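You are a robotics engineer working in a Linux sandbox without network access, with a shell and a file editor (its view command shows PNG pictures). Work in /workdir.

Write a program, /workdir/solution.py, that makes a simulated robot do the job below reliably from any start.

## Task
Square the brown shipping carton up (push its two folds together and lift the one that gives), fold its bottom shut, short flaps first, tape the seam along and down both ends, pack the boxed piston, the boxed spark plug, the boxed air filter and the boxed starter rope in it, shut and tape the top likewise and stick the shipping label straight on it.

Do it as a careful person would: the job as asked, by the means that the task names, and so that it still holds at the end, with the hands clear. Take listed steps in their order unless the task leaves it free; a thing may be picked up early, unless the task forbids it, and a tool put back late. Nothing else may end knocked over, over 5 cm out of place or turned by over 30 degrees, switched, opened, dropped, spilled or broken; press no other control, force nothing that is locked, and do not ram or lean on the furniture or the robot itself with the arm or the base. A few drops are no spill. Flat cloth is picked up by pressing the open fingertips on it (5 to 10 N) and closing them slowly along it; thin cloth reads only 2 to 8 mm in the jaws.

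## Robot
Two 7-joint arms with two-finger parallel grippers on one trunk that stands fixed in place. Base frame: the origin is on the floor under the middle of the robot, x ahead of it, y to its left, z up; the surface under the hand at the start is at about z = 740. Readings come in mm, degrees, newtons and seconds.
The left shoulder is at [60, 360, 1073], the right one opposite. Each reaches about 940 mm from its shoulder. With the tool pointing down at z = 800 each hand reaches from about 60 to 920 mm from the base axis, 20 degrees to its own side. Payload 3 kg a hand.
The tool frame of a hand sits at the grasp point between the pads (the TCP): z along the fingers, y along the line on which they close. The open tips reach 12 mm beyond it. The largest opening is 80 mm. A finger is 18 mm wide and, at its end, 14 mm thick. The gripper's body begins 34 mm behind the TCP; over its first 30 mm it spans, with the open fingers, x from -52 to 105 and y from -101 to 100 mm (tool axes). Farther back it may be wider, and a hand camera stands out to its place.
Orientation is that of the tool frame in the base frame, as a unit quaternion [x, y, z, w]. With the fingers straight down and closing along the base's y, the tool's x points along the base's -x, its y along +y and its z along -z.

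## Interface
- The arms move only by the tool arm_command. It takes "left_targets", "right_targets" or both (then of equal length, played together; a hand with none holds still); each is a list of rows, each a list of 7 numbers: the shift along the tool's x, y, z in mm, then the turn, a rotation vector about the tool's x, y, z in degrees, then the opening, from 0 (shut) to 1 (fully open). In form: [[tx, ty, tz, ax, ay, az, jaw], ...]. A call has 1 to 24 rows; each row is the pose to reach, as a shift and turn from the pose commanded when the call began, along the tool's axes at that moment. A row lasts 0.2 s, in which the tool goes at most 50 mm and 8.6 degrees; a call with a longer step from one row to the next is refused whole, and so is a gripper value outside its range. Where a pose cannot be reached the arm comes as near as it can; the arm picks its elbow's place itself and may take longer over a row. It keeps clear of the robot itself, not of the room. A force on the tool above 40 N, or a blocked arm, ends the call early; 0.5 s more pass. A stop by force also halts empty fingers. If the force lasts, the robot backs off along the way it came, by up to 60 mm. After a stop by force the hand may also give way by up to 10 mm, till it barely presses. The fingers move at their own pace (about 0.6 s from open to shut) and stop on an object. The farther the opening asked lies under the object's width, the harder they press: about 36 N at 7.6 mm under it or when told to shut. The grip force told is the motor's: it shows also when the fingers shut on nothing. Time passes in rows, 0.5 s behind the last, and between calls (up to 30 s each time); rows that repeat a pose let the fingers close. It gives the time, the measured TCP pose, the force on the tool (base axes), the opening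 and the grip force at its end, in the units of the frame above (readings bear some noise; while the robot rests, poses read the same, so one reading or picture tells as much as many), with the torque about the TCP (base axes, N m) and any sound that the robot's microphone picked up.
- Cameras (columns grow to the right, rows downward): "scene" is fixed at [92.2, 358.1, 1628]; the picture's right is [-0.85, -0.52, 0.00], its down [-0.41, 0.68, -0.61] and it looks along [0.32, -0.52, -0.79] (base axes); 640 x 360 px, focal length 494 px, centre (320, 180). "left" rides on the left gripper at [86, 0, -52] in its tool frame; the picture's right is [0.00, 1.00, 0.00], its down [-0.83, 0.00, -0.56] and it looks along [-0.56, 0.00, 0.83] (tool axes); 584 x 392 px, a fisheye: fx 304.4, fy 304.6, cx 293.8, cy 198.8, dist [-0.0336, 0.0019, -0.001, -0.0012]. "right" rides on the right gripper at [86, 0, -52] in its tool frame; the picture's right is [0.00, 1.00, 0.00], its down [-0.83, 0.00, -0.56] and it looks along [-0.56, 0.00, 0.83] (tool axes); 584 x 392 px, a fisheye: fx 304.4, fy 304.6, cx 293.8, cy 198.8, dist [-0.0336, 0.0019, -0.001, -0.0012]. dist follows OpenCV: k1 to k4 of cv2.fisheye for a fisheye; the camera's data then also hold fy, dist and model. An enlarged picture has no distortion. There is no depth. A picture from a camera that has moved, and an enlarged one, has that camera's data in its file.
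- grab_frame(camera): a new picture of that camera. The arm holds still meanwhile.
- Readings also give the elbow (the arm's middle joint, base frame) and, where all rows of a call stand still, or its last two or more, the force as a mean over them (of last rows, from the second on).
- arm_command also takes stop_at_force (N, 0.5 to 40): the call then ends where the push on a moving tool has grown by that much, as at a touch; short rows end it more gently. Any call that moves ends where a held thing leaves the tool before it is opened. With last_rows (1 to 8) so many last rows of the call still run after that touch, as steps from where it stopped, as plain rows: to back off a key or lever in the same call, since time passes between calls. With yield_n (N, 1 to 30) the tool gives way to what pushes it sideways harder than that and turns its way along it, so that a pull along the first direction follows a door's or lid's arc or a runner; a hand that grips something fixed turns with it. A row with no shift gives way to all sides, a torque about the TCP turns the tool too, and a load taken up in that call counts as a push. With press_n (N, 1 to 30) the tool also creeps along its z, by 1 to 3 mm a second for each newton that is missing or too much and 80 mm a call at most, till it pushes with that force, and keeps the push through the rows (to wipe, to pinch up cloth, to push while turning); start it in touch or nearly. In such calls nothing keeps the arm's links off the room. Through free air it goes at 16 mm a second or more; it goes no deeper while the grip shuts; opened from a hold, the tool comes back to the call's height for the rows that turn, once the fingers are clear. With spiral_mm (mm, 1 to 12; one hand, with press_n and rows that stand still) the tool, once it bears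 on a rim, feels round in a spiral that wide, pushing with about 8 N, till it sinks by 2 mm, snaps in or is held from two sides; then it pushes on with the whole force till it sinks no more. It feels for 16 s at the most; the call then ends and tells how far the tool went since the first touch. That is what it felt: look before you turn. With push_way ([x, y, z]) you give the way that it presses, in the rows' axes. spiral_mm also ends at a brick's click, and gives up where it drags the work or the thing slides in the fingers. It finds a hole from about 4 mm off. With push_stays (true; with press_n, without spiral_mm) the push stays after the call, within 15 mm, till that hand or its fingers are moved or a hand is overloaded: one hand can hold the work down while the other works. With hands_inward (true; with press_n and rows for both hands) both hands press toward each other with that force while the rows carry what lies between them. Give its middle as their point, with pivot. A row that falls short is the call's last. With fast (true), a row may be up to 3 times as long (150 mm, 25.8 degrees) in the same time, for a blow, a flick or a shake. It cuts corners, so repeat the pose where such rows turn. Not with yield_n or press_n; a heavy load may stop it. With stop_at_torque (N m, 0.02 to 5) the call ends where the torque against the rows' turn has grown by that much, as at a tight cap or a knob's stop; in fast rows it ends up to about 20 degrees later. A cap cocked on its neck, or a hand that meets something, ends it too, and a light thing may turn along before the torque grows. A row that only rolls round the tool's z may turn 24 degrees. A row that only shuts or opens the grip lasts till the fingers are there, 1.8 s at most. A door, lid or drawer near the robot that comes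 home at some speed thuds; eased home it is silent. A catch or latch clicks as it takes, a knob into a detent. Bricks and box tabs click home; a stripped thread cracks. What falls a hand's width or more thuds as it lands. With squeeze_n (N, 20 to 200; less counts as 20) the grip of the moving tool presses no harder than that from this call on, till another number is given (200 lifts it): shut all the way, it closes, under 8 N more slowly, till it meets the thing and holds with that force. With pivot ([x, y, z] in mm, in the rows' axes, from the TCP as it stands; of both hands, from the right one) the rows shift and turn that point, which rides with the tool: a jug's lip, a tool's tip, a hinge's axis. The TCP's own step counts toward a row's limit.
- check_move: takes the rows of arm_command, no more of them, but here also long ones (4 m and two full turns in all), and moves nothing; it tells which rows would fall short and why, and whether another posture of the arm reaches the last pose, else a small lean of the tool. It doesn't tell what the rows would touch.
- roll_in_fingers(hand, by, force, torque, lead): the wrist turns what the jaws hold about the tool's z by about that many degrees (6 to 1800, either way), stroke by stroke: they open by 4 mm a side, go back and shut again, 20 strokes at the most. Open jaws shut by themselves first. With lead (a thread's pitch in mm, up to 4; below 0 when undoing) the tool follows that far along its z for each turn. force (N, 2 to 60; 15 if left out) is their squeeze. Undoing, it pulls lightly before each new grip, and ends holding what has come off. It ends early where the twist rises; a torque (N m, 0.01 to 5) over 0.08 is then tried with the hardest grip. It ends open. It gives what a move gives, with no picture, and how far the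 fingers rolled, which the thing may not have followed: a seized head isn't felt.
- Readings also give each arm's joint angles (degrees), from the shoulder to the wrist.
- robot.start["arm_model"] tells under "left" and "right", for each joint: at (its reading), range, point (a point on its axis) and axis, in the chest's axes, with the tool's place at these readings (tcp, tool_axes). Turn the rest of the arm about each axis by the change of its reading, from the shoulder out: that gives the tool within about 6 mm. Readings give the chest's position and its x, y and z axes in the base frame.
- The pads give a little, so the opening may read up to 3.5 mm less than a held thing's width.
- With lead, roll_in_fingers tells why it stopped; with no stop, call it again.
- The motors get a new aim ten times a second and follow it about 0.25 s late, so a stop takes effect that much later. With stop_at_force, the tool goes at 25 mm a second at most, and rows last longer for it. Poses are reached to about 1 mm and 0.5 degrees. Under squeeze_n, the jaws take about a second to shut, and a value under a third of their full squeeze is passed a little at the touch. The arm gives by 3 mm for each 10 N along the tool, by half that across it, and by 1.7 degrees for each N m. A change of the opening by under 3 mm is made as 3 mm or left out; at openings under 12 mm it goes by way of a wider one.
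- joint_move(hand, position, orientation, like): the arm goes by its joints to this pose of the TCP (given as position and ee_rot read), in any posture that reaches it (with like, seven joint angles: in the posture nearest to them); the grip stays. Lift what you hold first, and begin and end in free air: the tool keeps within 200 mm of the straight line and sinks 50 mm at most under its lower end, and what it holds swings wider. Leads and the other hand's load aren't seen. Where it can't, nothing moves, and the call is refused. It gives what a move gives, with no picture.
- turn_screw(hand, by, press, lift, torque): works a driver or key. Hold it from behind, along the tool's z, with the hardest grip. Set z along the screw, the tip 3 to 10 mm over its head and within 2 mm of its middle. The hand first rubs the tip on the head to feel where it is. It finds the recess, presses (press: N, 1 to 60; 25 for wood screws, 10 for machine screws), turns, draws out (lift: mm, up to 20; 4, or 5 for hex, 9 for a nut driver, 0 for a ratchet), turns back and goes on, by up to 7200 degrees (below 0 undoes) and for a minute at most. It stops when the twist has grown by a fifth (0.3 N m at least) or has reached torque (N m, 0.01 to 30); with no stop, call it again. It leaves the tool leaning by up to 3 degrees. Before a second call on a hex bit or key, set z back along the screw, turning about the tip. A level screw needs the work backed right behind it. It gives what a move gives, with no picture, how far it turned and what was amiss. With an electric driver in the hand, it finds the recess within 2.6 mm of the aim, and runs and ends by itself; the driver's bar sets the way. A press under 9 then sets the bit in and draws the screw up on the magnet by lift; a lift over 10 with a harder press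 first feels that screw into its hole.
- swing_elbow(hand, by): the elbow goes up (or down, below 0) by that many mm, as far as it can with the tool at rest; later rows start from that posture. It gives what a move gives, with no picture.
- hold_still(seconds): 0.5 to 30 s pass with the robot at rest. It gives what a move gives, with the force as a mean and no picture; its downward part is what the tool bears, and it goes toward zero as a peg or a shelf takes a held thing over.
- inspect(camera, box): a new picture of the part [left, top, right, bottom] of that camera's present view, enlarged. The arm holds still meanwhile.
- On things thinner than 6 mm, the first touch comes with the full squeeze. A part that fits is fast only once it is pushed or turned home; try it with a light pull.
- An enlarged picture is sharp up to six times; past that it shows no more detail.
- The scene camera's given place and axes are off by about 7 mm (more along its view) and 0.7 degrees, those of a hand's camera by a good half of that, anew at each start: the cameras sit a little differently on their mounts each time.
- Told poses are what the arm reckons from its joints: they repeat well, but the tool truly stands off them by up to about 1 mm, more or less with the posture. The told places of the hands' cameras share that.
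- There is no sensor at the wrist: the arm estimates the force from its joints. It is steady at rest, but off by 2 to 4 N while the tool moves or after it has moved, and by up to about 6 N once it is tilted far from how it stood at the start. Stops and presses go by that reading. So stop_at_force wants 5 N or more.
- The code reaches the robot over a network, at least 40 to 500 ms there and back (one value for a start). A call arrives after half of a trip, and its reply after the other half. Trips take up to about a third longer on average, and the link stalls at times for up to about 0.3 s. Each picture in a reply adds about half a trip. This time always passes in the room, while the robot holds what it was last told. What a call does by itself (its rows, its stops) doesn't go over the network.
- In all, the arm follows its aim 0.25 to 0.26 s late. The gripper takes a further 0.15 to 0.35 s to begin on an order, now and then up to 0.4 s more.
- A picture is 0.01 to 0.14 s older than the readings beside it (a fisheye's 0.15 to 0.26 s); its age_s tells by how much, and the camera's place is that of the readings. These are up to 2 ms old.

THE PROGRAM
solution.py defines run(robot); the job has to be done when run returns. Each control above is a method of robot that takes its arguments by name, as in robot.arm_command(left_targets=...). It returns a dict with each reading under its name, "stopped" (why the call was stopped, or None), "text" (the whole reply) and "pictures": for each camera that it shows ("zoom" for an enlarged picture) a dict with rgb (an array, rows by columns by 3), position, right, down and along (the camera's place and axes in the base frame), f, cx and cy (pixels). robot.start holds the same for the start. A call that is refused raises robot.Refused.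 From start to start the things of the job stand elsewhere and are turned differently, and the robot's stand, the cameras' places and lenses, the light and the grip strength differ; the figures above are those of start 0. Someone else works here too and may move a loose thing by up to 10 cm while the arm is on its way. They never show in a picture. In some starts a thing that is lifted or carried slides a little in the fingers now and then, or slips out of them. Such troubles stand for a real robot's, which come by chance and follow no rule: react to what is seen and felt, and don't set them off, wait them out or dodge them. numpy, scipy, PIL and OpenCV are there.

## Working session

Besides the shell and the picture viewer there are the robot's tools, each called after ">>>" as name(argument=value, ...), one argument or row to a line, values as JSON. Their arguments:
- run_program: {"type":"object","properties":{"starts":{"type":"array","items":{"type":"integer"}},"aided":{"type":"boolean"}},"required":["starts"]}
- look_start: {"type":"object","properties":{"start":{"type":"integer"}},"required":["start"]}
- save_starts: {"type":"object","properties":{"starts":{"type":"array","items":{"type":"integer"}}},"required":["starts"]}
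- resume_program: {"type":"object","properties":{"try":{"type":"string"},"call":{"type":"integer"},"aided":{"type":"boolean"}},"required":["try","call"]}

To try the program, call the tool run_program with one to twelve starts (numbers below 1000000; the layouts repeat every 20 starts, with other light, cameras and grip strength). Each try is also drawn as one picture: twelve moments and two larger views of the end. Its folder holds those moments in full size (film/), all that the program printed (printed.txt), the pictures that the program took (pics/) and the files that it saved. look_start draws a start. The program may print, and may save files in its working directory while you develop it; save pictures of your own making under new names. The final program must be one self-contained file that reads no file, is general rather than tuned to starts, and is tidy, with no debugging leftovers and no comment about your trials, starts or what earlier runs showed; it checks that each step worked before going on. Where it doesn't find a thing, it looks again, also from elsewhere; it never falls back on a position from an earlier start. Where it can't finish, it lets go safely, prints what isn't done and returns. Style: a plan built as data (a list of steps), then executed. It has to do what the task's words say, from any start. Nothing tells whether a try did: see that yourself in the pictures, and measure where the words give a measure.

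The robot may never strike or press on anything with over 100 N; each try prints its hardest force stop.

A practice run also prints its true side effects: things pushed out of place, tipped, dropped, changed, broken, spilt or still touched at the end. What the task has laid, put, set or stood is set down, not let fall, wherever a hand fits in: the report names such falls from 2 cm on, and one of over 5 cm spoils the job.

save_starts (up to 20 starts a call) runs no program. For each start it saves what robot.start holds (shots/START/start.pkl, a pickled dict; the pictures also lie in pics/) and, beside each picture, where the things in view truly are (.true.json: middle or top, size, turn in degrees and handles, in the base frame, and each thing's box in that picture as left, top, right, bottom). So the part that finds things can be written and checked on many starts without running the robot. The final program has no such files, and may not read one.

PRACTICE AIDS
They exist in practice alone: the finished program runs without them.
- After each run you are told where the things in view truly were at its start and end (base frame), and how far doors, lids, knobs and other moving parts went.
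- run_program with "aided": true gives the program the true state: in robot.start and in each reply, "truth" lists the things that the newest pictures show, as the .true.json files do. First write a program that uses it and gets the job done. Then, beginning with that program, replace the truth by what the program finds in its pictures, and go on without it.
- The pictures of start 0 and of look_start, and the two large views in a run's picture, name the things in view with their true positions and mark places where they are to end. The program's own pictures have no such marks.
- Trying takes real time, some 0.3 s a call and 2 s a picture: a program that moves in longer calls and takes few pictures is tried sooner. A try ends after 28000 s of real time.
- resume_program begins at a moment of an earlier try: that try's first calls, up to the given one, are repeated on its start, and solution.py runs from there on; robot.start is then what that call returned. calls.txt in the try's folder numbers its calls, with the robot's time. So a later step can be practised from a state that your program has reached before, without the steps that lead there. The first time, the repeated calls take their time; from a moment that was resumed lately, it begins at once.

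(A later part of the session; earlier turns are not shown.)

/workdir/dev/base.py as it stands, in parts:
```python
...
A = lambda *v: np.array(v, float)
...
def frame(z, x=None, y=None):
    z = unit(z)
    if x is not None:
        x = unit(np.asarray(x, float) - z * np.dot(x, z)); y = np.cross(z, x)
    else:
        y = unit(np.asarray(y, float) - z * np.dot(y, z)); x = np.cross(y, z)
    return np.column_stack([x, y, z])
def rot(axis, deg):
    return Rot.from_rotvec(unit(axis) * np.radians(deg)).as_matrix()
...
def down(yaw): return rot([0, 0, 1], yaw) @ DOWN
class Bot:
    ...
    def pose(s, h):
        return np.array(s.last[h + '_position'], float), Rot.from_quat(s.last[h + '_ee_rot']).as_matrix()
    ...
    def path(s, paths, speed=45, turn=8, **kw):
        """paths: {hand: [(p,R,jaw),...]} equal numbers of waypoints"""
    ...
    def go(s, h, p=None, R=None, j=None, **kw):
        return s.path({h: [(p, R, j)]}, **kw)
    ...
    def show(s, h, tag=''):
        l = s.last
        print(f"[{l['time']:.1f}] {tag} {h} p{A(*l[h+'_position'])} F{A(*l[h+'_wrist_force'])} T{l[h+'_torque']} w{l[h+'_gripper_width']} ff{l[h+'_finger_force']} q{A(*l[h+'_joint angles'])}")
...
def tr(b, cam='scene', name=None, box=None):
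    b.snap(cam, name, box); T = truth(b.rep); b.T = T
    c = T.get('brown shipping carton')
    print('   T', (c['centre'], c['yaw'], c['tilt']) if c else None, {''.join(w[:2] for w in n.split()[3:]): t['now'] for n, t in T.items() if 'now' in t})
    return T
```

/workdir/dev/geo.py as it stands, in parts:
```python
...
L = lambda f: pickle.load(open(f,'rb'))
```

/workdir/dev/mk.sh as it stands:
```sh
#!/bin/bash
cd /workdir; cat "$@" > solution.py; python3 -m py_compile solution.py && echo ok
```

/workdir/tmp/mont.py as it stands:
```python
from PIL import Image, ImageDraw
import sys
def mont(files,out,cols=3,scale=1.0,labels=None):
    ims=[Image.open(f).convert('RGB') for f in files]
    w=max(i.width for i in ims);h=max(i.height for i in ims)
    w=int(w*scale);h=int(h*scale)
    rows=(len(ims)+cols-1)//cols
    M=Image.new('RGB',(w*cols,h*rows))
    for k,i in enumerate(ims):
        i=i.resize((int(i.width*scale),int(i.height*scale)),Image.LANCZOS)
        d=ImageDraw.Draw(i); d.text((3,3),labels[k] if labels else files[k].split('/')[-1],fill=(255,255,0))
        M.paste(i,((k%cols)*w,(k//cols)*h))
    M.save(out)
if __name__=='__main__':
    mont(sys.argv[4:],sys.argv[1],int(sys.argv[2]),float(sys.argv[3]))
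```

>>> run_program(
  starts=[13],
  aided=true,
)

```text
start 13: the program ran to its end; ended at 40 s after 26 calls; force stops 4, the hardest at 45 N; side effects: none; picture: runs/007_start13/film.png
truly, at the start (base frame, mm): brown shipping carton middle [580.0, -95.0, 742.0], turned -90.0 degrees; boxed piston middle [519.0, 248.0, 768.0], turned -150.0 degrees; brown shipping carton inside top [535.0, -95.0, 828.0], turned -90.0 degrees; boxed spark plug middle [625.0, 142.0, 753.0], turned -115.0 degrees; boxed air filter middle [640.0, 289.0, 757.0], turned -136.0 degrees; boxed starter rope middle [502.0, 122.0, 755.0], turned 109.0 degrees; shipping label middle [720.0, 150.0, 815.0], turned -90.0 degrees; brown shipping carton back wall middle [580.0, -265.0, 752.0], turned to 178.0 degrees (shut 90.0, open 0.0); brown shipping carton back bottom flap middle [486.0, -265.0, 752.0], turned to 0.0 degrees (shut 90.0, open 0.0); brown shipping carton front bottom flap middle [486.0, -95.0, 742.0], turned to 0.0 degrees (shut 90.0, open 0.0); brown shipping carton back top flap middle [674.0, -265.0, 752.0], turned to 0.0 degrees (shut 90.0, open 0.0); brown shipping carton left wall middle [580.0, -60.0, 749.0], turned to 2.0 degrees (shut 90.0, open 0.0); brown shipping carton left bottom flap middle [490.0, -60.0, 749.0], turned to 0.0 degrees (shut 90.0, open 0.0); label feeder middle [746.0, 150.0, 777.0], turned -90.0 degrees; brown shipping carton front top flap middle [674.0, -95.0, 742.0], turned to 0.0 degrees (shut 90.0, open 0.0); brown shipping carton left top flap middle [670.0, -60.0, 749.0], turned to 0.0 degrees (shut 90.0, open 0.0)
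truly, at the end (base frame, mm): brown shipping carton middle [587.0, -137.0, 742.0], turned -91.0 degrees; boxed piston middle [519.0, 248.0, 768.0], turned -150.0 degrees; brown shipping carton inside top [542.0, -136.0, 829.0], turned -91.0 degrees; boxed spark plug middle [625.0, 142.0, 753.0], turned -115.0 degrees; boxed air filter middle [640.0, 289.0, 757.0], turned -136.0 degrees; boxed starter rope middle [502.0, 122.0, 755.0], turned 109.0 degrees; shipping label middle [720.0, 150.0, 815.0], turned -90.0 degrees; brown shipping carton left wall middle [587.0, -102.0, 749.0], turned to 2.0 degrees (shut 90.0, open 0.0); brown shipping carton left top flap middle [677.0, -103.0, 748.0], turned to 0.4 degrees (shut 90.0, open 0.0); brown shipping carton left bottom flap middle [497.0, -101.0, 748.0], turned to 0.4 degrees (shut 90.0, open 0.0); brown shipping carton front top flap middle [681.0, -138.0, 742.0], turned to -0.0 degrees (shut 90.0, open 0.0); brown shipping carton front bottom flap middle [493.0, -136.0, 742.0], turned to -0.0 degrees (shut 90.0, open 0.0); red tape gun middle [594.0, -506.0, 769.0], turned 2.0 degrees; label feeder middle [746.0, 150.0, 777.0], turned -90.0 degrees; brown shipping carton back wall middle [585.0, -307.0, 752.0], turned to 178.0 degrees (shut 90.0, open 0.0); brown shipping carton back bottom flap middle [491.0, -306.0, 751.0], turned to 0.4 degrees (shut 90.0, open 0.0)
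truly, parts that move: brown shipping carton back wall turns from 90 (shut) to 0 (open) degrees: 178 at the start, 177.7 to 178 on the way, 178 at the end; brown shipping carton back bottom flap turns from 90 (shut) to 0 (open) degrees: 0 at the start, 0 to 0.4 on the way, 0.4 at the end; brown shipping carton front bottom flap turns from 90 (shut) to 0 (open) degrees: 0 at the start, 0 to 0 on the way, -0 at the end; brown shipping carton back top flap turns from 90 (shut) to 0 (open) degrees: 0 at the start, 0 to 0 on the way, 0 at the end; brown shipping carton left wall turns from 90 (shut) to 0 (open) degrees: 2 at the start, 2 to 2.3 on the way, 2 at the end; brown shipping carton left bottom flap turns from 90 (shut) to 0 (open) degrees: 0 at the start, 0 to 0.4 on the way, 0.4 at the end; brown shipping carton front top flap turns from 90 (shut) to 0 (open) degrees: 0 at the start, 0 to 0 on the way, -0 at the end; brown shipping carton left top flap turns from 90 (shut) to 0 (open) degrees: 0 at the start, 0 to 0.4 on the way, 0.4 at the end
ght p[ 580.7 -402.3  860.8] F[-0.1 -4.2 -0.8] T[0.02, 0.0, -0.08] w48.0 ff0.0 q[  3.4  16.1  -7.7 132.9   3.   31.4  83.7]
   T ([582.0, -114.0, 772.0], -90.0, 15) {'lewa': 2.1, 'letofl': 0.0, 'lebofl': 0.0, 'bawa': 177.9, 'frtofl': 0.0, 'frbofl': 0.0, 'babofl': 0.0, 'batofl': 0.0}
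STOP stopped in row 7 (left hand): the force on the tool passed its limit at 45 N (the readings are from after the stop); the commanded pose is now the measured one
[19.8] 60 left p[586.   -1.3 754. ] F[1.9 3.6 1.8] T[-0.11, 0.08, -0.24] w47.9 ff0.1 q[ 17.8  44.7  15.9 106.6 -13.   27.8 -49.9]
[19.8] 60 right p[ 581.3 -409.9  882.5] F[-1.  -3.8 -0.8] T[-0.11, -0.15, -0.24] w48.0 ff0.1 q[  3.5  13.4  -8.6 132.7   1.5  34.   84.4]
   T ([584.0, -127.0, 778.0], -90.0, 18) {'lewa': 2.3, 'letofl': 0.0, 'lebofl': 0.0, 'bawa': 177.7, 'frtofl': 0.0, 'frbofl': 0.0, 'babofl': 0.0, 'batofl': 0.0}
STOP stopped in row 4 (left hand): the force on the tool passed its limit at 40 N (the readings are from after the stop); the commanded pose is now the measured one
[21.7] 75 left p[587.6  -3.5 753.7] F[2.  5.1 0.8] T[-0.15, 0.21, -0.44] w48.1 ff0.1 q[ 15.4  45.2  18.  107.4 -11.7  25.1 -52. ]
[21.7] 75 right p[ 581.6 -409.9  890.8] F[-0.2 -2.8  1.4] T[0.04, -0.11, -0.01] w48.0 ff0.1 q[  3.8  12.4  -8.9 132.6   0.9  35.2  85.1]
   T ([585.0, -129.0, 781.0], -91.0, 19) {'lewa': 2.3, 'letofl': 0.0, 'lebofl': 0.0, 'bawa': 177.7, 'frtofl': 0.0, 'frbofl': 0.0, 'babofl': 0.0, 'batofl': 0.0}
STOP stopped in row 3 (left hand): the force on the tool passed its limit at 40 N (the readings are from after the stop); the commanded pose is now the measured one
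[23.4] 85 left p[589.2  -3.9 754.3] F[ 1.   3.6 -0.8] T[-0.09, 0.26, -0.26] w47.9 ff0.1 q[ 13.5  45.7  19.7 107.6 -11.   23.9 -53.9]
[23.4] 85 right p[ 582.1 -409.   895.3] F[-1.  -3.3 -0.3] T[0.08, -0.06, -0.1] w48.0 ff0.6 q[  4.   11.9  -9.  132.6   0.4  35.6  85.7]
   T ([587.0, -129.0, 782.0], -91.0, 20) {'lewa': 2.3, 'letofl': 0.0, 'lebofl': 0.0, 'bawa': 177.7, 'frtofl': 0.0, 'frbofl': 0.0, 'babofl': 0.0, 'batofl': 0.0}
   T ([587.0, -137.0, 742.0], -91.0, 0) {'lewa': 2.0, 'letofl': 0.4, 'lebofl': 0.4, 'frtofl': -0.0, 'frbofl': -0.0, 'bawa': 178.0, 'babofl': 0.4}
   T ([587.0, -137.0, 742.0], -91.0, 0) {'lewa': 2.0, 'letofl': 0.4, 'lebofl': 0.4, 'frtofl': -0.0, 'frbofl': -0.0, 'bawa': 178.0, 'babofl': 0.4}
   T ([587.0, -137.0, 742.0], -91.0, 0) {'lewa': 2.0, 'letofl': 0.4, 'lebofl': 0.4, 'frtofl': -0.0, 'frbofl': -0.0, 'bawa': 178.0, 'babofl': 0.4}
```

```bash
cd /workdir/runs/007_start13; cut -c1-130 printed.txt | head -24
```

```text
[6.1]  left p[579.8  42.6 755.8] F[2.6 1.4 1.3] T[0.0, 0.27, -0.06] w48.0 ff0.1 q[ 19.4  41.   11.5 111.2 -15.7  29.5 -48.2]
[6.1]  right p[ 579.9 -403.4  756.3] F[-0.8 -0.7  0.1] T[0.04, -0.16, -0.08] w48.0 ff0.0 q[ -0.3  31.1  -3.7 130.3   6.4  18.9  80
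[7.2] 2 left p[580.2  34.1 755.8] F[2.8 4.5 1.2] T[-0.14, 0.35, -0.18] w48.0 ff0.1 q[ 20.2  41.5  11.5 110.  -15.6  30.1 -47.5]
[7.2] 2 right p[ 580.2 -394.   756.4] F[-1.5 -0.9 -0.2] T[-0.11, -0.23, -0.06] w48.0 ff0.4 q[  0.9  31.1  -3.8 130.4   6.4  18.8  
   T ([580.0, -95.0, 742.0], -90.0, 0) {'lewa': 2.0, 'bawa': 178.0, 'lebofl': 0.0, 'letofl': 0.0, 'babofl': 0.0, 'frbofl': 0.0, 'b
  off left [ 1.   5.2 -0.4] 0.6
  off right [-0.3 -5.8  0.4] 0.1
[8.8] 2 left p[581.   38.7 755.6] F[ 2.9 13.1  3.7] T[0.23, 0.17, -0.25] w48.0 ff0.1 q[ 20.   41.3  11.3 110.3 -15.8  30.2 -47.7]
[8.8] 2 right p[ 579.7 -388.7  756.3] F[ -1.7 -14.3  -1.3] T[-0.11, -0.25, -0.1] w48.0 ff0.3 q[  1.8  31.   -4.1 130.5   6.3  18.7
   T ([581.0, -90.0, 742.0], -90.0, 0) {'lewa': 2.0, 'bawa': 178.0, 'lebofl': 0.0, 'letofl': 0.0, 'babofl': 0.0, 'frbofl': 0.0, 'b
  off left [ 0.9  6.1 -0.3] 0.7
  off right [ 0.  -6.7  0.4] 0.3
[10.7] 10 left p[580.9  39.6 755.7] F[ 3.3 14.9  3.5] T[0.24, 0.18, -0.26] w48.0 ff0.1 q[ 20.   41.3  11.2 110.3 -15.9  30.3 -47.7
[10.7] 10 right p[ 580.  -387.1  779.9] F[ -1.  -14.   -1.4] T[-0.29, -0.14, -0.07] w48.0 ff0.2 q[  2.8  27.5  -5.  131.6   5.7  2
   T ([581.0, -89.0, 749.0], -90.0, 3) {'lewa': 2.0, 'lebofl': 0.0, 'bawa': 178.0, 'letofl': 0.0, 'frbofl': 0.0, 'frtofl': 0.0, 'b
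  off left [ 1.6  8.5 -0.7] 0.8
  off right [-0.2 -7.   0.5] 0.4
[12.9] 20 left p[581.6  32.  755.3] F[ 3.  22.8  5. ] T[-0.09, 0.25, -0.41] w48.0 ff0.1 q[ 20.7  41.9  11.2 109.1 -15.9  31.  -47.
[12.9] 20 right p[ 579.8 -391.7  808.6] F[ -0.9 -15.9  -0.3] T[-0.15, -0.07, -0.07] w48.0 ff0.4 q[  3.   23.2  -5.8 132.5   5.   2
   T ([581.0, -96.0, 757.0], -90.0, 7) {'lewa': 2.0, 'lebofl': 0.0, 'letofl': 0.0, 'bawa': 178.0, 'frbofl': 0.0, 'frtofl': 0.0, 'b
  off left [ 2.2 11.2 -0.5] 1.1
  off right [ 0.5 -8.9  2.1] 0.5
[15.1] 30 left p[582.2  24.7 755.5] F[ 3.8 26.7  4.5] T[-0.15, 0.27, -0.45] w48.0 ff0.0 q[ 21.4  42.4  11.2 108.  -16.   31.7 -46.
[15.1] 30 right p[ 580.5 -394.1  837.1] F[ -1.7 -19.6   1.7] T[-0.23, -0.28, -0.07] w48.0 ff0.1 q[  3.4  19.2  -6.7 132.9   4.1  2
```

```bash
cd /workdir; cat > dev/e5.py <<'E'
def run(robot):
    b = Bot(robot)
    c = A(580, -95, 742); u = -Y; w = X
    Lf = c - 120 * u; Rf = c + 290 * u
    R0 = frame(-Z, x=-u)
    def poses(th, s, tilt, sq, tr_=8, gap=0, dz=0):
        t = np.radians(th); L = Lf + s * u
        Rl = rot(w, -tilt) @ R0; Rr = rot(w, -tr_) @ R0
        edge = A(L[0], L[1], 741.5 + dz) - gap * u
        pL = edge - Rl @ A(-7.5, 0, 12)
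        pR = A(L[0], L[1], 753 + dz) + u * (240 + 170 * np.cos(t) - sq + gap) + Z * (170 * np.sin(t) - 6) - Rr @ A(7.5, 0, 4)
        return (pL, Rl, .6), (pR, Rr, .6)
    for dz, sp in [(200, 45), (40, 30), (0, 6)]:
        l, r = poses(2, 0, 12, 0, gap=10, dz=dz); b.path({'left': [l], 'right': [r]}, speed=sp)
    b.show('left'); b.show('right')
    for k, (th, s, tilt, sq, t2) in enumerate([(2, 0, 12, 8, 8), (5, 0, 12, 8, 8), (10, 0, 12, 8, 8), (20, 10, 12, 6, 4), (30, 20, 12, 4, 0), (45, 50, 12, 2, 0), (60, 85, 14, 0, 0), (75, 110, 26, 0, 0), (85, 120, 33, 0, 0)]):
        l, r = poses(th, s, tilt, sq, t2)
        if b.path({'left': [l], 'right': [r]}, speed=6, turn=2): break
        b.show('left', th); b.show('right', th)
        tr(b, 'scene', f's{k}')
    b.go('right', b.cmd['right'][0] + 60 * u, speed=5); tr(b, 'scene', 's9')
    b.go('right', b.cmd['right'][0] + 60 * Z, speed=20); tr(b, 'scene', 's10')
    robot.hold_still(seconds=10); tr(b, 'scene', 's11')
E
sed -i 's/ q{A(\*l\[h+._joint angles.\])}")/" + (f" q{A(*l[h+'"'"'_joint angles'"'"'])}" if q else ""))/; s/def show(s, h, tag=..)/def show(s, h, tag="", q=False)/' dev/base.py; grep -n "def show" -A3 dev/base.py
dev/mk.sh dev/base.py dev/e5.py
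```

```text
78:    def show(s, h, tag="", q=False):
79-        l = s.last
80-        print(f"[{l['time']:.1f}] {tag} {h} p{A(*l[h+'_position'])} F{A(*l[h+'_wrist_force'])} T{l[h+'_torque']} w{l[h+'_gripper_width']} ff{l[h+'_finger_force']}" + (f" q{A(*l[h+'_joint angles'])}" if q else ""))
81-    def snap(s, cam, name=None, box=None):
ok
```

>>> run_program(
  starts=[13],
  aided=true,
)

```text
start 13: the program ran to its end; ended at 25 s after 10 calls; force stops 1, the hardest at 40 N; side effects: none; picture: runs/008_start13/film.png
truly, at the start (base frame, mm): brown shipping carton middle [580.0, -95.0, 742.0], turned -90.0 degrees; boxed piston middle [519.0, 248.0, 768.0], turned -150.0 degrees; brown shipping carton inside top [535.0, -95.0, 828.0], turned -90.0 degrees; boxed spark plug middle [625.0, 142.0, 753.0], turned -115.0 degrees; boxed air filter middle [640.0, 289.0, 757.0], turned -136.0 degrees; boxed starter rope middle [502.0, 122.0, 755.0], turned 109.0 degrees; shipping label middle [720.0, 150.0, 815.0], turned -90.0 degrees; brown shipping carton back wall middle [580.0, -265.0, 752.0], turned to 178.0 degrees (shut 90.0, open 0.0); brown shipping carton back bottom flap middle [486.0, -265.0, 752.0], turned to 0.0 degrees (shut 90.0, open 0.0); brown shipping carton front bottom flap middle [486.0, -95.0, 742.0], turned to 0.0 degrees (shut 90.0, open 0.0); brown shipping carton back top flap middle [674.0, -265.0, 752.0], turned to 0.0 degrees (shut 90.0, open 0.0); brown shipping carton left wall middle [580.0, -60.0, 749.0], turned to 2.0 degrees (shut 90.0, open 0.0); brown shipping carton left bottom flap middle [490.0, -60.0, 749.0], turned to 0.0 degrees (shut 90.0, open 0.0); label feeder middle [746.0, 150.0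, 777.0], turned -90.0 degrees; brown shipping carton front top flap middle [674.0, -95.0, 742.0], turned to 0.0 degrees (shut 90.0, open 0.0); brown shipping carton left top flap middle [670.0, -60.0, 749.0], turned to 0.0 degrees (shut 90.0, open 0.0)
truly, at the end (base frame, mm): brown shipping carton middle [581.0, -91.0, 742.0], turned -90.0 degrees; boxed piston middle [519.0, 248.0, 768.0], turned -150.0 degrees; brown shipping carton inside top [536.0, -91.0, 828.0], turned -90.0 degrees; boxed spark plug middle [625.0, 142.0, 753.0], turned -115.0 degrees; boxed air filter middle [640.0, 289.0, 757.0], turned -136.0 degrees; boxed starter rope middle [502.0, 122.0, 755.0], turned 109.0 degrees; shipping label middle [720.0, 150.0, 815.0], turned -90.0 degrees; red tape gun middle [594.0, -527.0, 769.0], turned 3.0 degrees; brown shipping carton left wall middle [581.0, -56.0, 749.0], turned to 2.0 degrees (shut 90.0, open 0.0); brown shipping carton left top flap middle [671.0, -56.0, 749.0], turned to 0.0 degrees (shut 90.0, open 0.0); brown shipping carton left bottom flap middle [491.0, -56.0, 749.0], turned to 0.0 degrees (shut 90.0, open 0.0); brown shipping carton front top flap middle [675.0, -91.0, 742.0], turned to 0.0 degrees (shut 90.0, open 0.0); brown shipping carton front bottom flap middle [487.0, -91.0, 742.0], turned to 0.0 degrees (shut 90.0, open 0.0); label feeder middle [746.0, 150.0, 777.0], turned -90.0 degrees; brown shipping carton back wall middle [581.0, -261.0, 752.0], turned to 178.0 degrees (shut 90.0, open 0.0); brown shipping carton back bottom flap middle [487.0, -261.0, 752.0], turned to 0.0 degrees (shut 90.0, open 0.0)
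truly, parts that move: brown shipping carton back wall turns from 90 (shut) to 0 (open) degrees: 178 at the start, 178 to 178 on the way, 178 at the end; brown shipping carton back bottom flap turns from 90 (shut) to 0 (open) degrees: 0 at the start, 0 to 0 on the way, 0 at the end; brown shipping carton front bottom flap turns from 90 (shut) to 0 (open) degrees: 0 at the start, 0 to 0 on the way, 0 at the end; brown shipping carton back top flap turns from 90 (shut) to 0 (open) degrees: 0 at the start, 0 to 0 on the way, 0 at the end; brown shipping carton left wall turns from 90 (shut) to 0 (open) degrees: 2 at the start, 2 to 2 on the way, 2 at the end; brown shipping carton left bottom flap turns from 90 (shut) to 0 (open) degrees: 0 at the start, 0 to 0 on the way, 0 at the end; brown shipping carton front top flap turns from 90 (shut) to 0 (open) degrees: 0 at the start, 0 to 0 on the way, 0 at the end; brown shipping carton left top flap turns from 90 (shut) to 0 (open) degrees: 0 at the start, 0 to 0 on the way, 0 at the end
[7.1]  left p[580.   44.3 754.3] F[-1.3  3.   8.5] T[0.03, 0.21, -0.14] w48.0 ff0.5
[7.1]  right p[ 579.5 -402.1  758. ] F[-1.2  1.8 -0.5] T[-0.31, -0.24, -0.14] w48.0 ff0.0
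STOP stopped in row 3 (left hand): the force on the tool passed its limit at 40 N (the readings are from after the stop); the commanded pose is now the measured one
   T ([581.0, -91.0, 742.0], -90.0, 0) {'lewa': 2.0, 'letofl': 0.0, 'lebofl': 0.0, 'frtofl': 0.0, 'frbofl': 0.0, 'bawa': 178.0, 'babofl': 0.0}
   T ([581.0, -91.0, 742.0], -90.0, 0) {'lewa': 2.0, 'letofl': 0.0, 'lebofl': 0.0, 'frtofl': 0.0, 'frbofl': 0.0, 'bawa': 178.0, 'babofl': 0.0}
   T ([581.0, -91.0, 742.0], -90.0, 0) {'lewa': 2.0, 'letofl': 0.0, 'lebofl': 0.0, 'frtofl': 0.0, 'frbofl': 0.0, 'bawa': 178.0, 'babofl': 0.0}
```

```bash
cd /workdir; cat > dev/e5.py <<'E'
def tipz(R):
    return 12 * -R[2, 2] + 9 * abs(R[2, 0])
def run(robot):
    b = Bot(robot)
    c = A(580, -95, 742); u = -Y; w = X
    Lf = c - 120 * u; Rf = c + 290 * u
    R0 = frame(-Z, x=-u)
    def poses(th, s, tilt, sq, tr_=8, gap=0, dz=0):
        t = np.radians(th); L = Lf + s * u
        Rl = rot(w, -tilt) @ R0; Rr = rot(w, -tr_) @ R0
        edge = A(L[0], L[1], 742.5 + dz) - gap * u
        pL = edge - Rl @ A(-7.5, 0, 12); pL[2] = 743 + dz + tipz(Rl)
        pR = A(L[0], L[1], 753 + dz) + u * (240 + 170 * np.cos(t) - sq + gap) + Z * (170 * np.sin(t) - 6) - Rr @ A(7.5, 0, 4)
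        return (pL, Rl, .6), (pR, Rr, .6)
    for dz, sp in [(200, 45), (40, 30), (0, 6)]:
        l, r = poses(2, 0, 3, 0, 12, gap=10, dz=dz); b.path({'left': [l], 'right': [r]}, speed=sp)
    b.show('left'); b.show('right')
    for k, (th, s, tilt, sq, t2) in enumerate([(2, 0, 3, 10, 12), (5, 0, 3, 10, 12), (10, 0, 3, 10, 12), (20, 10, 3, 6, 8), (30, 20, 3, 4, 0), (45, 50, 3, 2, 0), (60, 85, 14, 0, 0), (75, 110, 26, 0, 0), (85, 120, 31, 0, 0)]):
        l, r = poses(th, s, tilt, sq, t2)
        if b.path({'left': [l], 'right': [r]}, speed=5, turn=2): return
        b.show('left', th); b.show('right', th)
        tr(b, 'scene', f's{k}')
    b.go('right', b.cmd['right'][0] + 60 * u, speed=5); tr(b, 'scene', 's9')
    b.go('right', b.cmd['right'][0] + 60 * Z, speed=20); tr(b, 'scene', 's10')
    robot.hold_still(seconds=10); tr(b, 'scene', 's11')
E
dev/mk.sh dev/base.py dev/e5.py
```

```text
ok
```

>>> run_program(
  starts=[13],
  aided=true,
)

```text
start 13: the program ran to its end; ended at 44 s after 27 calls; force stops 0; side effects: none; picture: runs/009_start13/film.png
truly, at the start (base frame, mm): brown shipping carton middle [580.0, -95.0, 742.0], turned -90.0 degrees; boxed piston middle [519.0, 248.0, 768.0], turned -150.0 degrees; brown shipping carton inside top [535.0, -95.0, 828.0], turned -90.0 degrees; boxed spark plug middle [625.0, 142.0, 753.0], turned -115.0 degrees; boxed air filter middle [640.0, 289.0, 757.0], turned -136.0 degrees; boxed starter rope middle [502.0, 122.0, 755.0], turned 109.0 degrees; shipping label middle [720.0, 150.0, 815.0], turned -90.0 degrees; brown shipping carton back wall middle [580.0, -265.0, 752.0], turned to 178.0 degrees (shut 90.0, open 0.0); brown shipping carton back bottom flap middle [486.0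, -265.0, 752.0], turned to 0.0 degrees (shut 90.0, open 0.0); brown shipping carton front bottom flap middle [486.0, -95.0, 742.0], turned to 0.0 degrees (shut 90.0, open 0.0); brown shipping carton back top flap middle [674.0, -265.0, 752.0], turned to 0.0 degrees (shut 90.0, open 0.0); brown shipping carton left wall middle [580.0, -60.0, 749.0], turned to 2.0 degrees (shut 90.0, open 0.0); brown shipping carton left bottom flap middle [490.0, -60.0, 749.0], turned to 0.0 degrees (shut 90.0, open 0.0); label feeder middle [746.0, 150.0, 777.0], turned -90.0 degrees; brown shipping carton front top flap middle [674.0, -95.0, 742.0], turned to 0.0 degrees (shut 90.0, open 0.0); brown shipping carton left top flap middle [670.0, -60.0, 749.0], turned to 0.0 degrees (shut 90.0, open 0.0)
truly, at the end (base frame, mm): brown shipping carton middle [580.0, -217.0, 742.0], turned -90.0 degrees; boxed piston middle [519.0, 248.0, 768.0], turned -150.0 degrees; brown shipping carton inside top [536.0, -216.0, 828.0], turned -90.0 degrees; boxed spark plug middle [625.0, 142.0, 753.0], turned -115.0 degrees; boxed air filter middle [640.0, 289.0, 757.0], turned -136.0 degrees; boxed starter rope middle [502.0, 122.0, 755.0], turned 109.0 degrees; shipping label middle [720.0, 150.0, 815.0], turned -90.0 degrees; brown shipping carton left wall middle [581.0, -171.0, 785.0], turned to 27.5 degrees (shut 90.0, open 0.0); brown shipping carton left bottom flap middle [491.0, -171.0, 785.0], turned to 0.0 degrees (shut 90.0, open 0.0); brown shipping carton left top flap middle [671.0, -172.0, 785.0], turned to 0.0 degrees (shut 90.0, open 0.0); brown shipping carton front bottom flap middle [487.0, -216.0, 742.0], turned to 0.1 degrees (shut 90.0, open 0.0); brown shipping carton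 back wall middle [580.0, -367.0, 824.0], turned to 152.5 degrees (shut 90.0, open 0.0); brown shipping carton front top flap middle [674.0, -217.0, 742.0], turned to -0.0 degrees (shut 90.0, open 0.0); brown shipping carton back top flap middle [674.0, -368.0, 824.0], turned to 0.0 degrees (shut 90.0, open 0.0); brown shipping carton back bottom flap middle [486.0, -367.0, 824.0], turned to 0.0 degrees (shut 90.0, open 0.0); red tape gun middle [594.0, -506.0, 769.0], turned 2.0 degrees
truly, parts that move: brown shipping carton back wall turns from 90 (shut) to 0 (open) degrees: 178 at the start, 90 to 178 on the way, 152.5 at the end; brown shipping carton back bottom flap turns from 90 (shut) to 0 (open) degrees: 0 at the start, 0 to 0 on the way, 0 at the end; brown shipping carton front bottom flap turns from 90 (shut) to 0 (open) degrees: 0 at the start, 0 to 0.1 on the way, 0.1 at the end; brown shipping carton back top flap turns from 90 (shut) to 0 (open) degrees: 0 at the start, 0 to 0 on the way, 0 at the end; brown shipping carton left wall turns from 90 (shut) to 0 (open) degrees: 2 at the start, 2 to 90 on the way, 27.5 at the end; brown shipping carton left bottom flap turns from 90 (shut) to 0 (open) degrees: 0 at the start, 0 to 0 on the way, 0 at the end; brown shipping carton front top flap turns from 90 (shut) to 0 (open) degrees: 0 at the start, 0 to 0 on the way, -0 at the end; brown shipping carton left top flap turns from 90 (shut) to 0 (open) degrees: 0 at the start, 0 to 0 on the way, 0 at the end
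8  810.3] F[-0.5 -9.5 -0.9] T[-0.35, -0.34, 0.06] w48.0 ff0.1
   T ([580.0, -102.0, 742.0], -90.0, 0) {'lewa': 20.1, 'lebofl': 0.0, 'bawa': 159.9, 'letofl': 0.0, 'batofl': 0.0, 'babofl': 0.0, 'frbofl': 0.0, 'frtofl': 0.0}
  off left [ 1.   4.5 -0.7] 0.5
[16.8] 30 left p[581.   17.6 754.8] F[ 3.7 13.3  1.2] T[-0.02, 0.66, -0.39] w48.1 ff0.1
[16.8] 30 right p[ 580.5 -389.3  837.2] F[-1.  -8.2  0.2] T[-0.05, 0.2, -0.07] w48.0 ff0.3
   T ([581.0, -113.0, 742.0], -90.0, 0) {'lewa': 30.6, 'lebofl': 0.0, 'letofl': 0.0, 'bawa': 149.4, 'frbofl': 0.0, 'babofl': 0.0, 'batofl': 0.0, 'frtofl': 0.0}
[19.6] 45 left p[580.5 -13.2 754.5] F[ 3.7 10.5  0. ] T[-0.13, 0.41, -0.28] w48.0 ff0.1
[19.6] 45 right p[ 579.9 -393.8  873. ] F[-0.8 -5.9  1.5] T[0.05, -0.05, -0.02] w48.0 ff0.2
   T ([580.0, -144.0, 742.0], -90.0, 0) {'lewa': 45.8, 'lebofl': 0.0, 'letofl': 0.0, 'bawa': 134.2, 'ribofl': -0.0, 'frbofl': 0.0, 'babofl': 0.0, 'batofl': 0.0}
[22.1] 60 left p[580.1 -49.2 755.6] F[ 1.2  5.5 -1.2] T[-0.16, 0.25, -0.16] w48.0 ff0.1
[22.1] 60 right p[ 580.2 -394.   898.1] F[-1.5 -2.   0.5] T[0.05, -0.25, -0.15] w48.0 ff0.2
   T ([580.0, -183.0, 743.0], -90.0, 1) {'lewa': 63.0, 'lebofl': 0.0, 'letofl': 0.0, 'ribofl': -0.0, 'bawa': 117.0, 'batofl': 0.0, 'babofl': 0.0, 'frbofl': 0.0, 'frtofl': 0.0}
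[24.7] 75 left p[580.6 -73.4 757.9] F[ 1.5  3.3 -0.8] T[-0.19, 0.28, -0.21] w48.0 ff0.1
[24.7] 75 right p[ 580.1 -376.3  915.1] F[-1.2 -1.5 -1.2] T[0.12, -0.1, -0.15] w48.1 ff0.2
   T ([580.0, -210.0, 742.0], -90.0, 0) {'lewa': 77.9, 'lebofl': 0.0, 'letofl': 0.0, 'ritofl': -0.0, 'ribofl': -0.0, 'bawa': 102.1, 'batofl': 0.0, 'babofl': 0.0, 'frbofl': 0.0}
[26.7] 85 left p[579.4 -81.8 757.4] F[ 0.9  7.5 -2.7] T[-0.74, 0.21, -0.08] w48.0 ff0.0
[26.7] 85 right p[ 579.9 -358.1  920.2] F[-0.2 -3.5 -0.3] T[0.09, -0.06, -0.11] w48.0 ff0.1
   T ([580.0, -228.0, 743.0], -90.0, 1) {'lewa': 90.0, 'lebofl': 0.0, 'letofl': 0.0, 'ritofl': -0.0, 'ribofl': -0.0, 'bawa': 90.0, 'batofl': 0.0, 'babofl': 0.0, 'frbofl': 0.0}
   T ([581.0, -217.0, 751.0], -90.0, 4) {'lewa': 61.7, 'lebofl': 0.0, 'letofl': 0.0, 'ribofl': -0.0, 'bawa': 118.3, 'batofl': 0.0, 'babofl': 0.0, 'frbofl': 0.0, 'frtofl': 0.0}
   T ([580.0, -217.0, 742.0], -90.0, 0) {'lewa': 27.5, 'lebofl': 0.0, 'letofl': 0.0, 'frbofl': 0.1, 'bawa': 152.5, 'frtofl': -0.0, 'batofl': 0.0, 'babofl': 0.0}
   T ([580.0, -217.0, 742.0], -90.0, 0) {'lewa': 27.5, 'lebofl': 0.0, 'letofl': 0.0, 'frbofl': 0.1, 'bawa': 152.5, 'frtofl': -0.0, 'batofl': 0.0, 'babofl': 0.0}
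```

```bash
cd /workdir/runs/009_start13; cut -c1-110 printed.txt | head -20; python3 ../../tmp/mont.py ../../tmp/a.png 2 1.3 s6.png s8.png s9.png s10.png
```

```text
[7.1]  left p[580.6  42.7 755.5] F[2.3 1.  2.3] T[0.0, 0.24, -0.14] w48.0 ff0.1
[7.1]  right p[ 580.1 -401.6  758. ] F[-0.6  2.6  0.3] T[-0.25, -0.11, -0.08] w48.0 ff0.0
  off left [ 0.6  5.7 -0.6] 0.6
  off right [-0.5 -6.6 -0.1] 0.5
[8.6] 2 left p[580.6  38.8 754.9] F[ 3.  14.3  3.6] T[-0.04, 0.36, -0.32] w48.0 ff0.3
[8.6] 2 right p[ 579.5 -388.   758.3] F[  0.1 -14.9  -0.8] T[-0.2, -0.06, 0.11] w48.0 ff0.1
   T ([580.0, -91.0, 742.0], -90.0, 0) {'lewa': 2.0, 'bawa': 178.0, 'lebofl': 0.0, 'letofl': 0.0, 'batofl': 0.
  off left [ 0.6  6.1 -0.6] 0.6
  off right [-1.1 -6.7 -1.2] 0.5
[10.1] 5 left p[580.6  39.2 754.9] F[ 2.9 15.   3.5] T[-0.03, 0.34, -0.34] w48.0 ff0.1
[10.1] 5 right p[ 578.9 -387.6  766.1] F[  0.3 -12.9  -2. ] T[-0.29, -0.26, -0.11] w48.0 ff0.1
   T ([580.0, -90.0, 742.0], -90.0, 0) {'lewa': 4.6, 'bawa': 175.4, 'lebofl': 0.0, 'letofl': 0.0, 'batofl': 0.
  off left [ 0.7  6.2 -0.6] 0.6
  off right [-0.3 -6.  -0.1] 0.4
[11.9] 10 left p[580.7  39.3 754.9] F[ 2.8 15.6  3.5] T[-0.07, 0.36, -0.32] w48.0 ff0.1
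[11.9] 10 right p[ 579.7 -384.9  781.9] F[ -1.2 -14.   -1.7] T[-0.08, -0.23, -0.05] w48.0 ff0.1
   T ([580.0, -90.0, 742.0], -90.0, 0) {'lewa': 10.0, 'bawa': 170.1, 'lebofl': 0.0, 'letofl': 0.0, 'batofl': 0
  off left [ 0.8  4.9 -0.5] 0.6
  off right [-0.4 -4.2  0.2] 0.3
[14.4] 20 left p[580.8  28.  755. ] F[ 5.1 15.4  2.9] T[-0.23, 0.81, -0.46] w48.0 ff0.5
```

View /workdir/tmp/a.png

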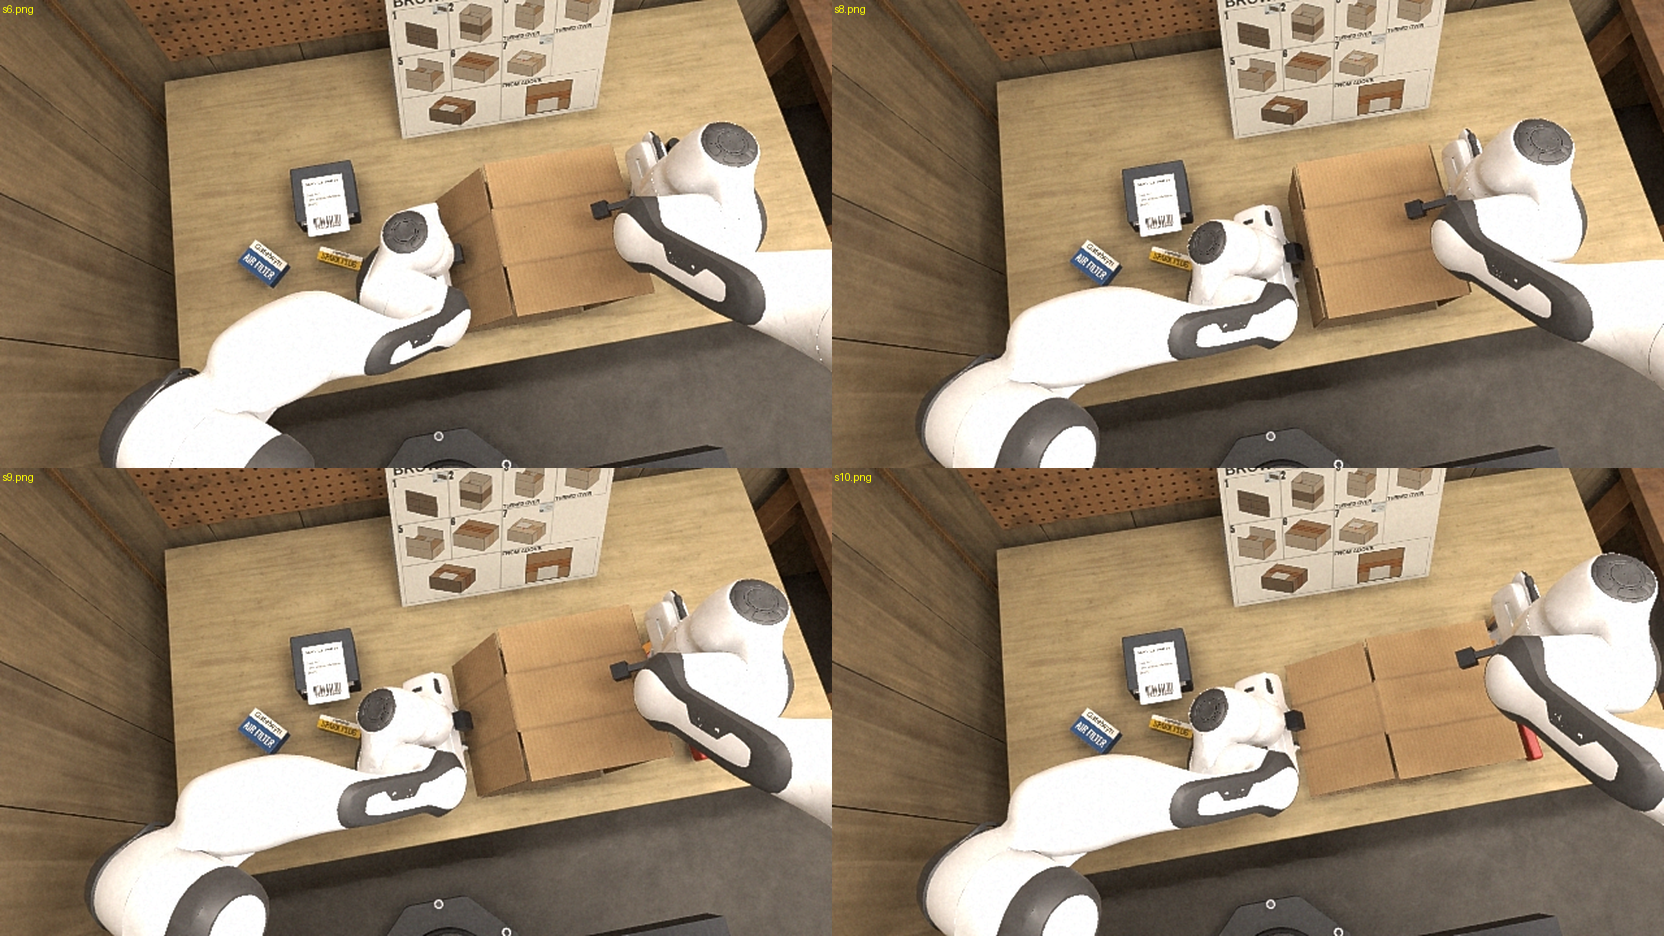

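```bash
cd /workdir
cat > dev/kin.py <<'E'
import numpy as np, pickle
from scipy.spatial.transform import Rotation as Rot
from scipy.optimize import least_squares
ST = pickle.load(open('/workdir/shots/0/start.pkl', 'rb'))
class Arm:
    def __init__(s, h):
        m = ST['arm_model'][h]; s.at = np.array(m['at']); s.rng = np.array(m['range']); s.pt = np.array(m['point']) + [0, 0, 1073]
        s.ax = np.array(m['axis']); s.ax /= np.linalg.norm(s.ax, axis=1)[:, None]; s.tcp = np.array(m['tcp']) + [0, 0, 1073]; s.R = np.array(m['tool_axes']).T
    def fk(s, q, full=False):
        R = np.eye(3); t = np.zeros(3); P = []; Ax = []
        Rs = Rot.from_rotvec(s.ax * np.radians(q - s.at)[:, None]).as_matrix()
        for i in range(7):
            P.append(R @ s.pt[i] + t); Ax.append(R @ s.ax[i])
            t = t + R @ (s.pt[i] - Rs[i] @ s.pt[i]); R = R @ Rs[i]
        p = R @ s.tcp + t
        return (p, R @ s.R, np.array(P), np.array(Ax)) if full else (p, R @ s.R)
    def ik(s, p, R, q0, margin=3, it=60):
        q = np.array(q0, float)
        for _ in range(it):
            pp, RR, P, Ax = s.fk(q, True)
            e = np.r_[(p - pp) / 300, Rot.from_matrix(R @ RR.T).as_rotvec()]
            J = np.vstack([np.cross(Ax, pp - P).T / 300, Ax.T])
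            lo = q - s.rng[:, 0]; hi = s.rng[:, 1] - q
            g = np.maximum(0, 25 - lo) / 25 - np.maximum(0, 25 - hi) / 25
            Ji = J.T @ np.linalg.inv(J @ J.T + 1e-3 * np.eye(6))
            dq = Ji @ e + (np.eye(7) - Ji @ J) @ g * (0.1 if _ < it - 8 else 0)
            dq *= min(1, 0.3 / max(1e-9, abs(dq).max()))
            q = np.clip(q + np.degrees(dq), s.rng[:, 0] + margin, s.rng[:, 1] - margin)
            if _ > 3 and np.linalg.norm(e) < 1e-3 and abs(dq).max() < 2e-3: break
        pp, RR = s.fk(q)
        return q, np.linalg.norm(pp - p) + 3 * np.degrees(Rot.from_matrix(R @ RR.T).magnitude())
    def follow(s, poses, q0, verbose=True):
        q = np.array(q0, float); p0, R0 = s.fk(q); worst = 0
        for p, R in poses:
            rv = Rot.from_matrix(R0.T @ R).as_rotvec(); n = int(max(1, np.linalg.norm(p - p0) / 50, np.degrees(np.linalg.norm(rv)) / 10))
            w = 0
            for t in np.arange(1, n + 1) / n:
                q, e = s.ik(p0 + t * (p - p0), R0 @ Rot.from_rotvec(rv * t).as_matrix(), q, it=25); w = max(w, e)
            if verbose: print(np.round(p), 'q', np.round(q), 'err %.1f %.1f' % (e, w), 'elbow', np.round(s.fk(q, True)[2][3]))
            p0, R0 = p, R; worst = max(worst, w)
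        return q, worst
ARM = {h: Arm(h) for h in ('left', 'right')}
HOME = {'left': np.array([4, -2, 1, 120, 0, 62, 5.]), 'right': np.array([15, 6, 5, 122, 0, 52, 20.])}
E
cat > dev/sq.py <<'E'
def tipz(R):
    return 12 * -R[2, 2] + 9 * abs(R[2, 0])
def square(b, c, u, shift=100):
    w = np.cross(Z, u)
    Lf = c - 120 * u
    R0 = frame(-Z, x=-u)
    def poses(th, s, tilt, sq, tr_=8, gap=0, dz=0):
        t = np.radians(th); L = Lf + s * u * shift / 120
        Rl = rot(w, -tilt) @ R0; Rr = rot(w, -tr_) @ R0
        edge = A(L[0], L[1], 742.5 + dz) - gap * u
        pL = edge - Rl @ A(-7.5, 0, 12); pL[2] = 743.5 + dz + tipz(Rl)
        pR = A(L[0], L[1], 753 + dz) + u * (240 + 170 * np.cos(t) - sq + gap) + Z * (170 * np.sin(t) - 6) - Rr @ A(7.5, 0, 4)
        return (pL, Rl, .6), (pR, Rr, .6)
    for dz, sp in [(200, 45), (40, 30), (0, 6)]:
        l, r = poses(2, 0, 3, 0, 12, gap=10, dz=dz); b.path({'left': [l], 'right': [r]}, speed=sp)
    W = [poses(th, s, tilt, sq, t2) for th, s, tilt, sq, t2 in [(2, 0, 3, 10, 12), (5, 0, 3, 10, 12), (10, 0, 3, 10, 12), (20, 10, 3, 6, 8), (30, 20, 3, 4, 0), (45, 50, 3, 2, 0), (60, 85, 14, 0, 0), (75, 110, 26, 0, 0), (85, 120, 31, 0, 0)]]
    b.path({'left': [x[0] for x in W], 'right': [x[1] for x in W]}, speed=5, turn=2)
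E
cat > dev/e6.py <<'E'
def run(robot):
    b = Bot(robot)
    square(b, A(580, -95, 742), -Y)
    tr(b, 'scene', 's0'); b.show('right')
    b.go('right', b.cmd['right'][0] - 50 * Z, stop_at_force=8); b.show('right'); tr(b, 'scene', 's1')
    b.go('left', b.cmd['left'][0] + A(0, 40, 20), speed=10); b.go('left', b.cmd['left'][0] + A(0, 20, 220)); b.show('right'); T = tr(b, 'scene', 's2')
    f = T['brown shipping carton back bottom flap']; print(f)
    hinge = A(*f['pivot']); hinge[1] += 60
    def fp(a, r=65, off=0):
        t = np.radians(a); d = A(-np.cos(t), 0, -np.sin(t)); n = A(-np.sin(t), 0, np.cos(t))
        R = rot(Y, -np.clip(a * .6, 0, 60)) @ down(180)
        R = rot(Y, -np.clip(a * .6, 0, 60)) @ down(0)
        return hinge + d * r + n * (4 + off) - R[:, 2] * 12, R, 0
    b.path({'left': [fp(0, off=60), fp(0, off=10)]})
    for amax in (30, 60, 90, 120):
        b.path({'left': [fp(a, off=4) for a in range(0, amax + 1, 10)]}, speed=10); tr(b, 'scene', f'f{amax}'); b.show('left', q=True)
        b.path({'left': [fp(a, off=4) for a in range(amax, -1, -10)] + [fp(0, off=15)]}, speed=10); tr(b, 'scene')
        robot.hold_still(seconds=5); tr(b, 'scene')
E
dev/mk.sh dev/base.py dev/sq.py dev/e6.py
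```

```text
ok
```

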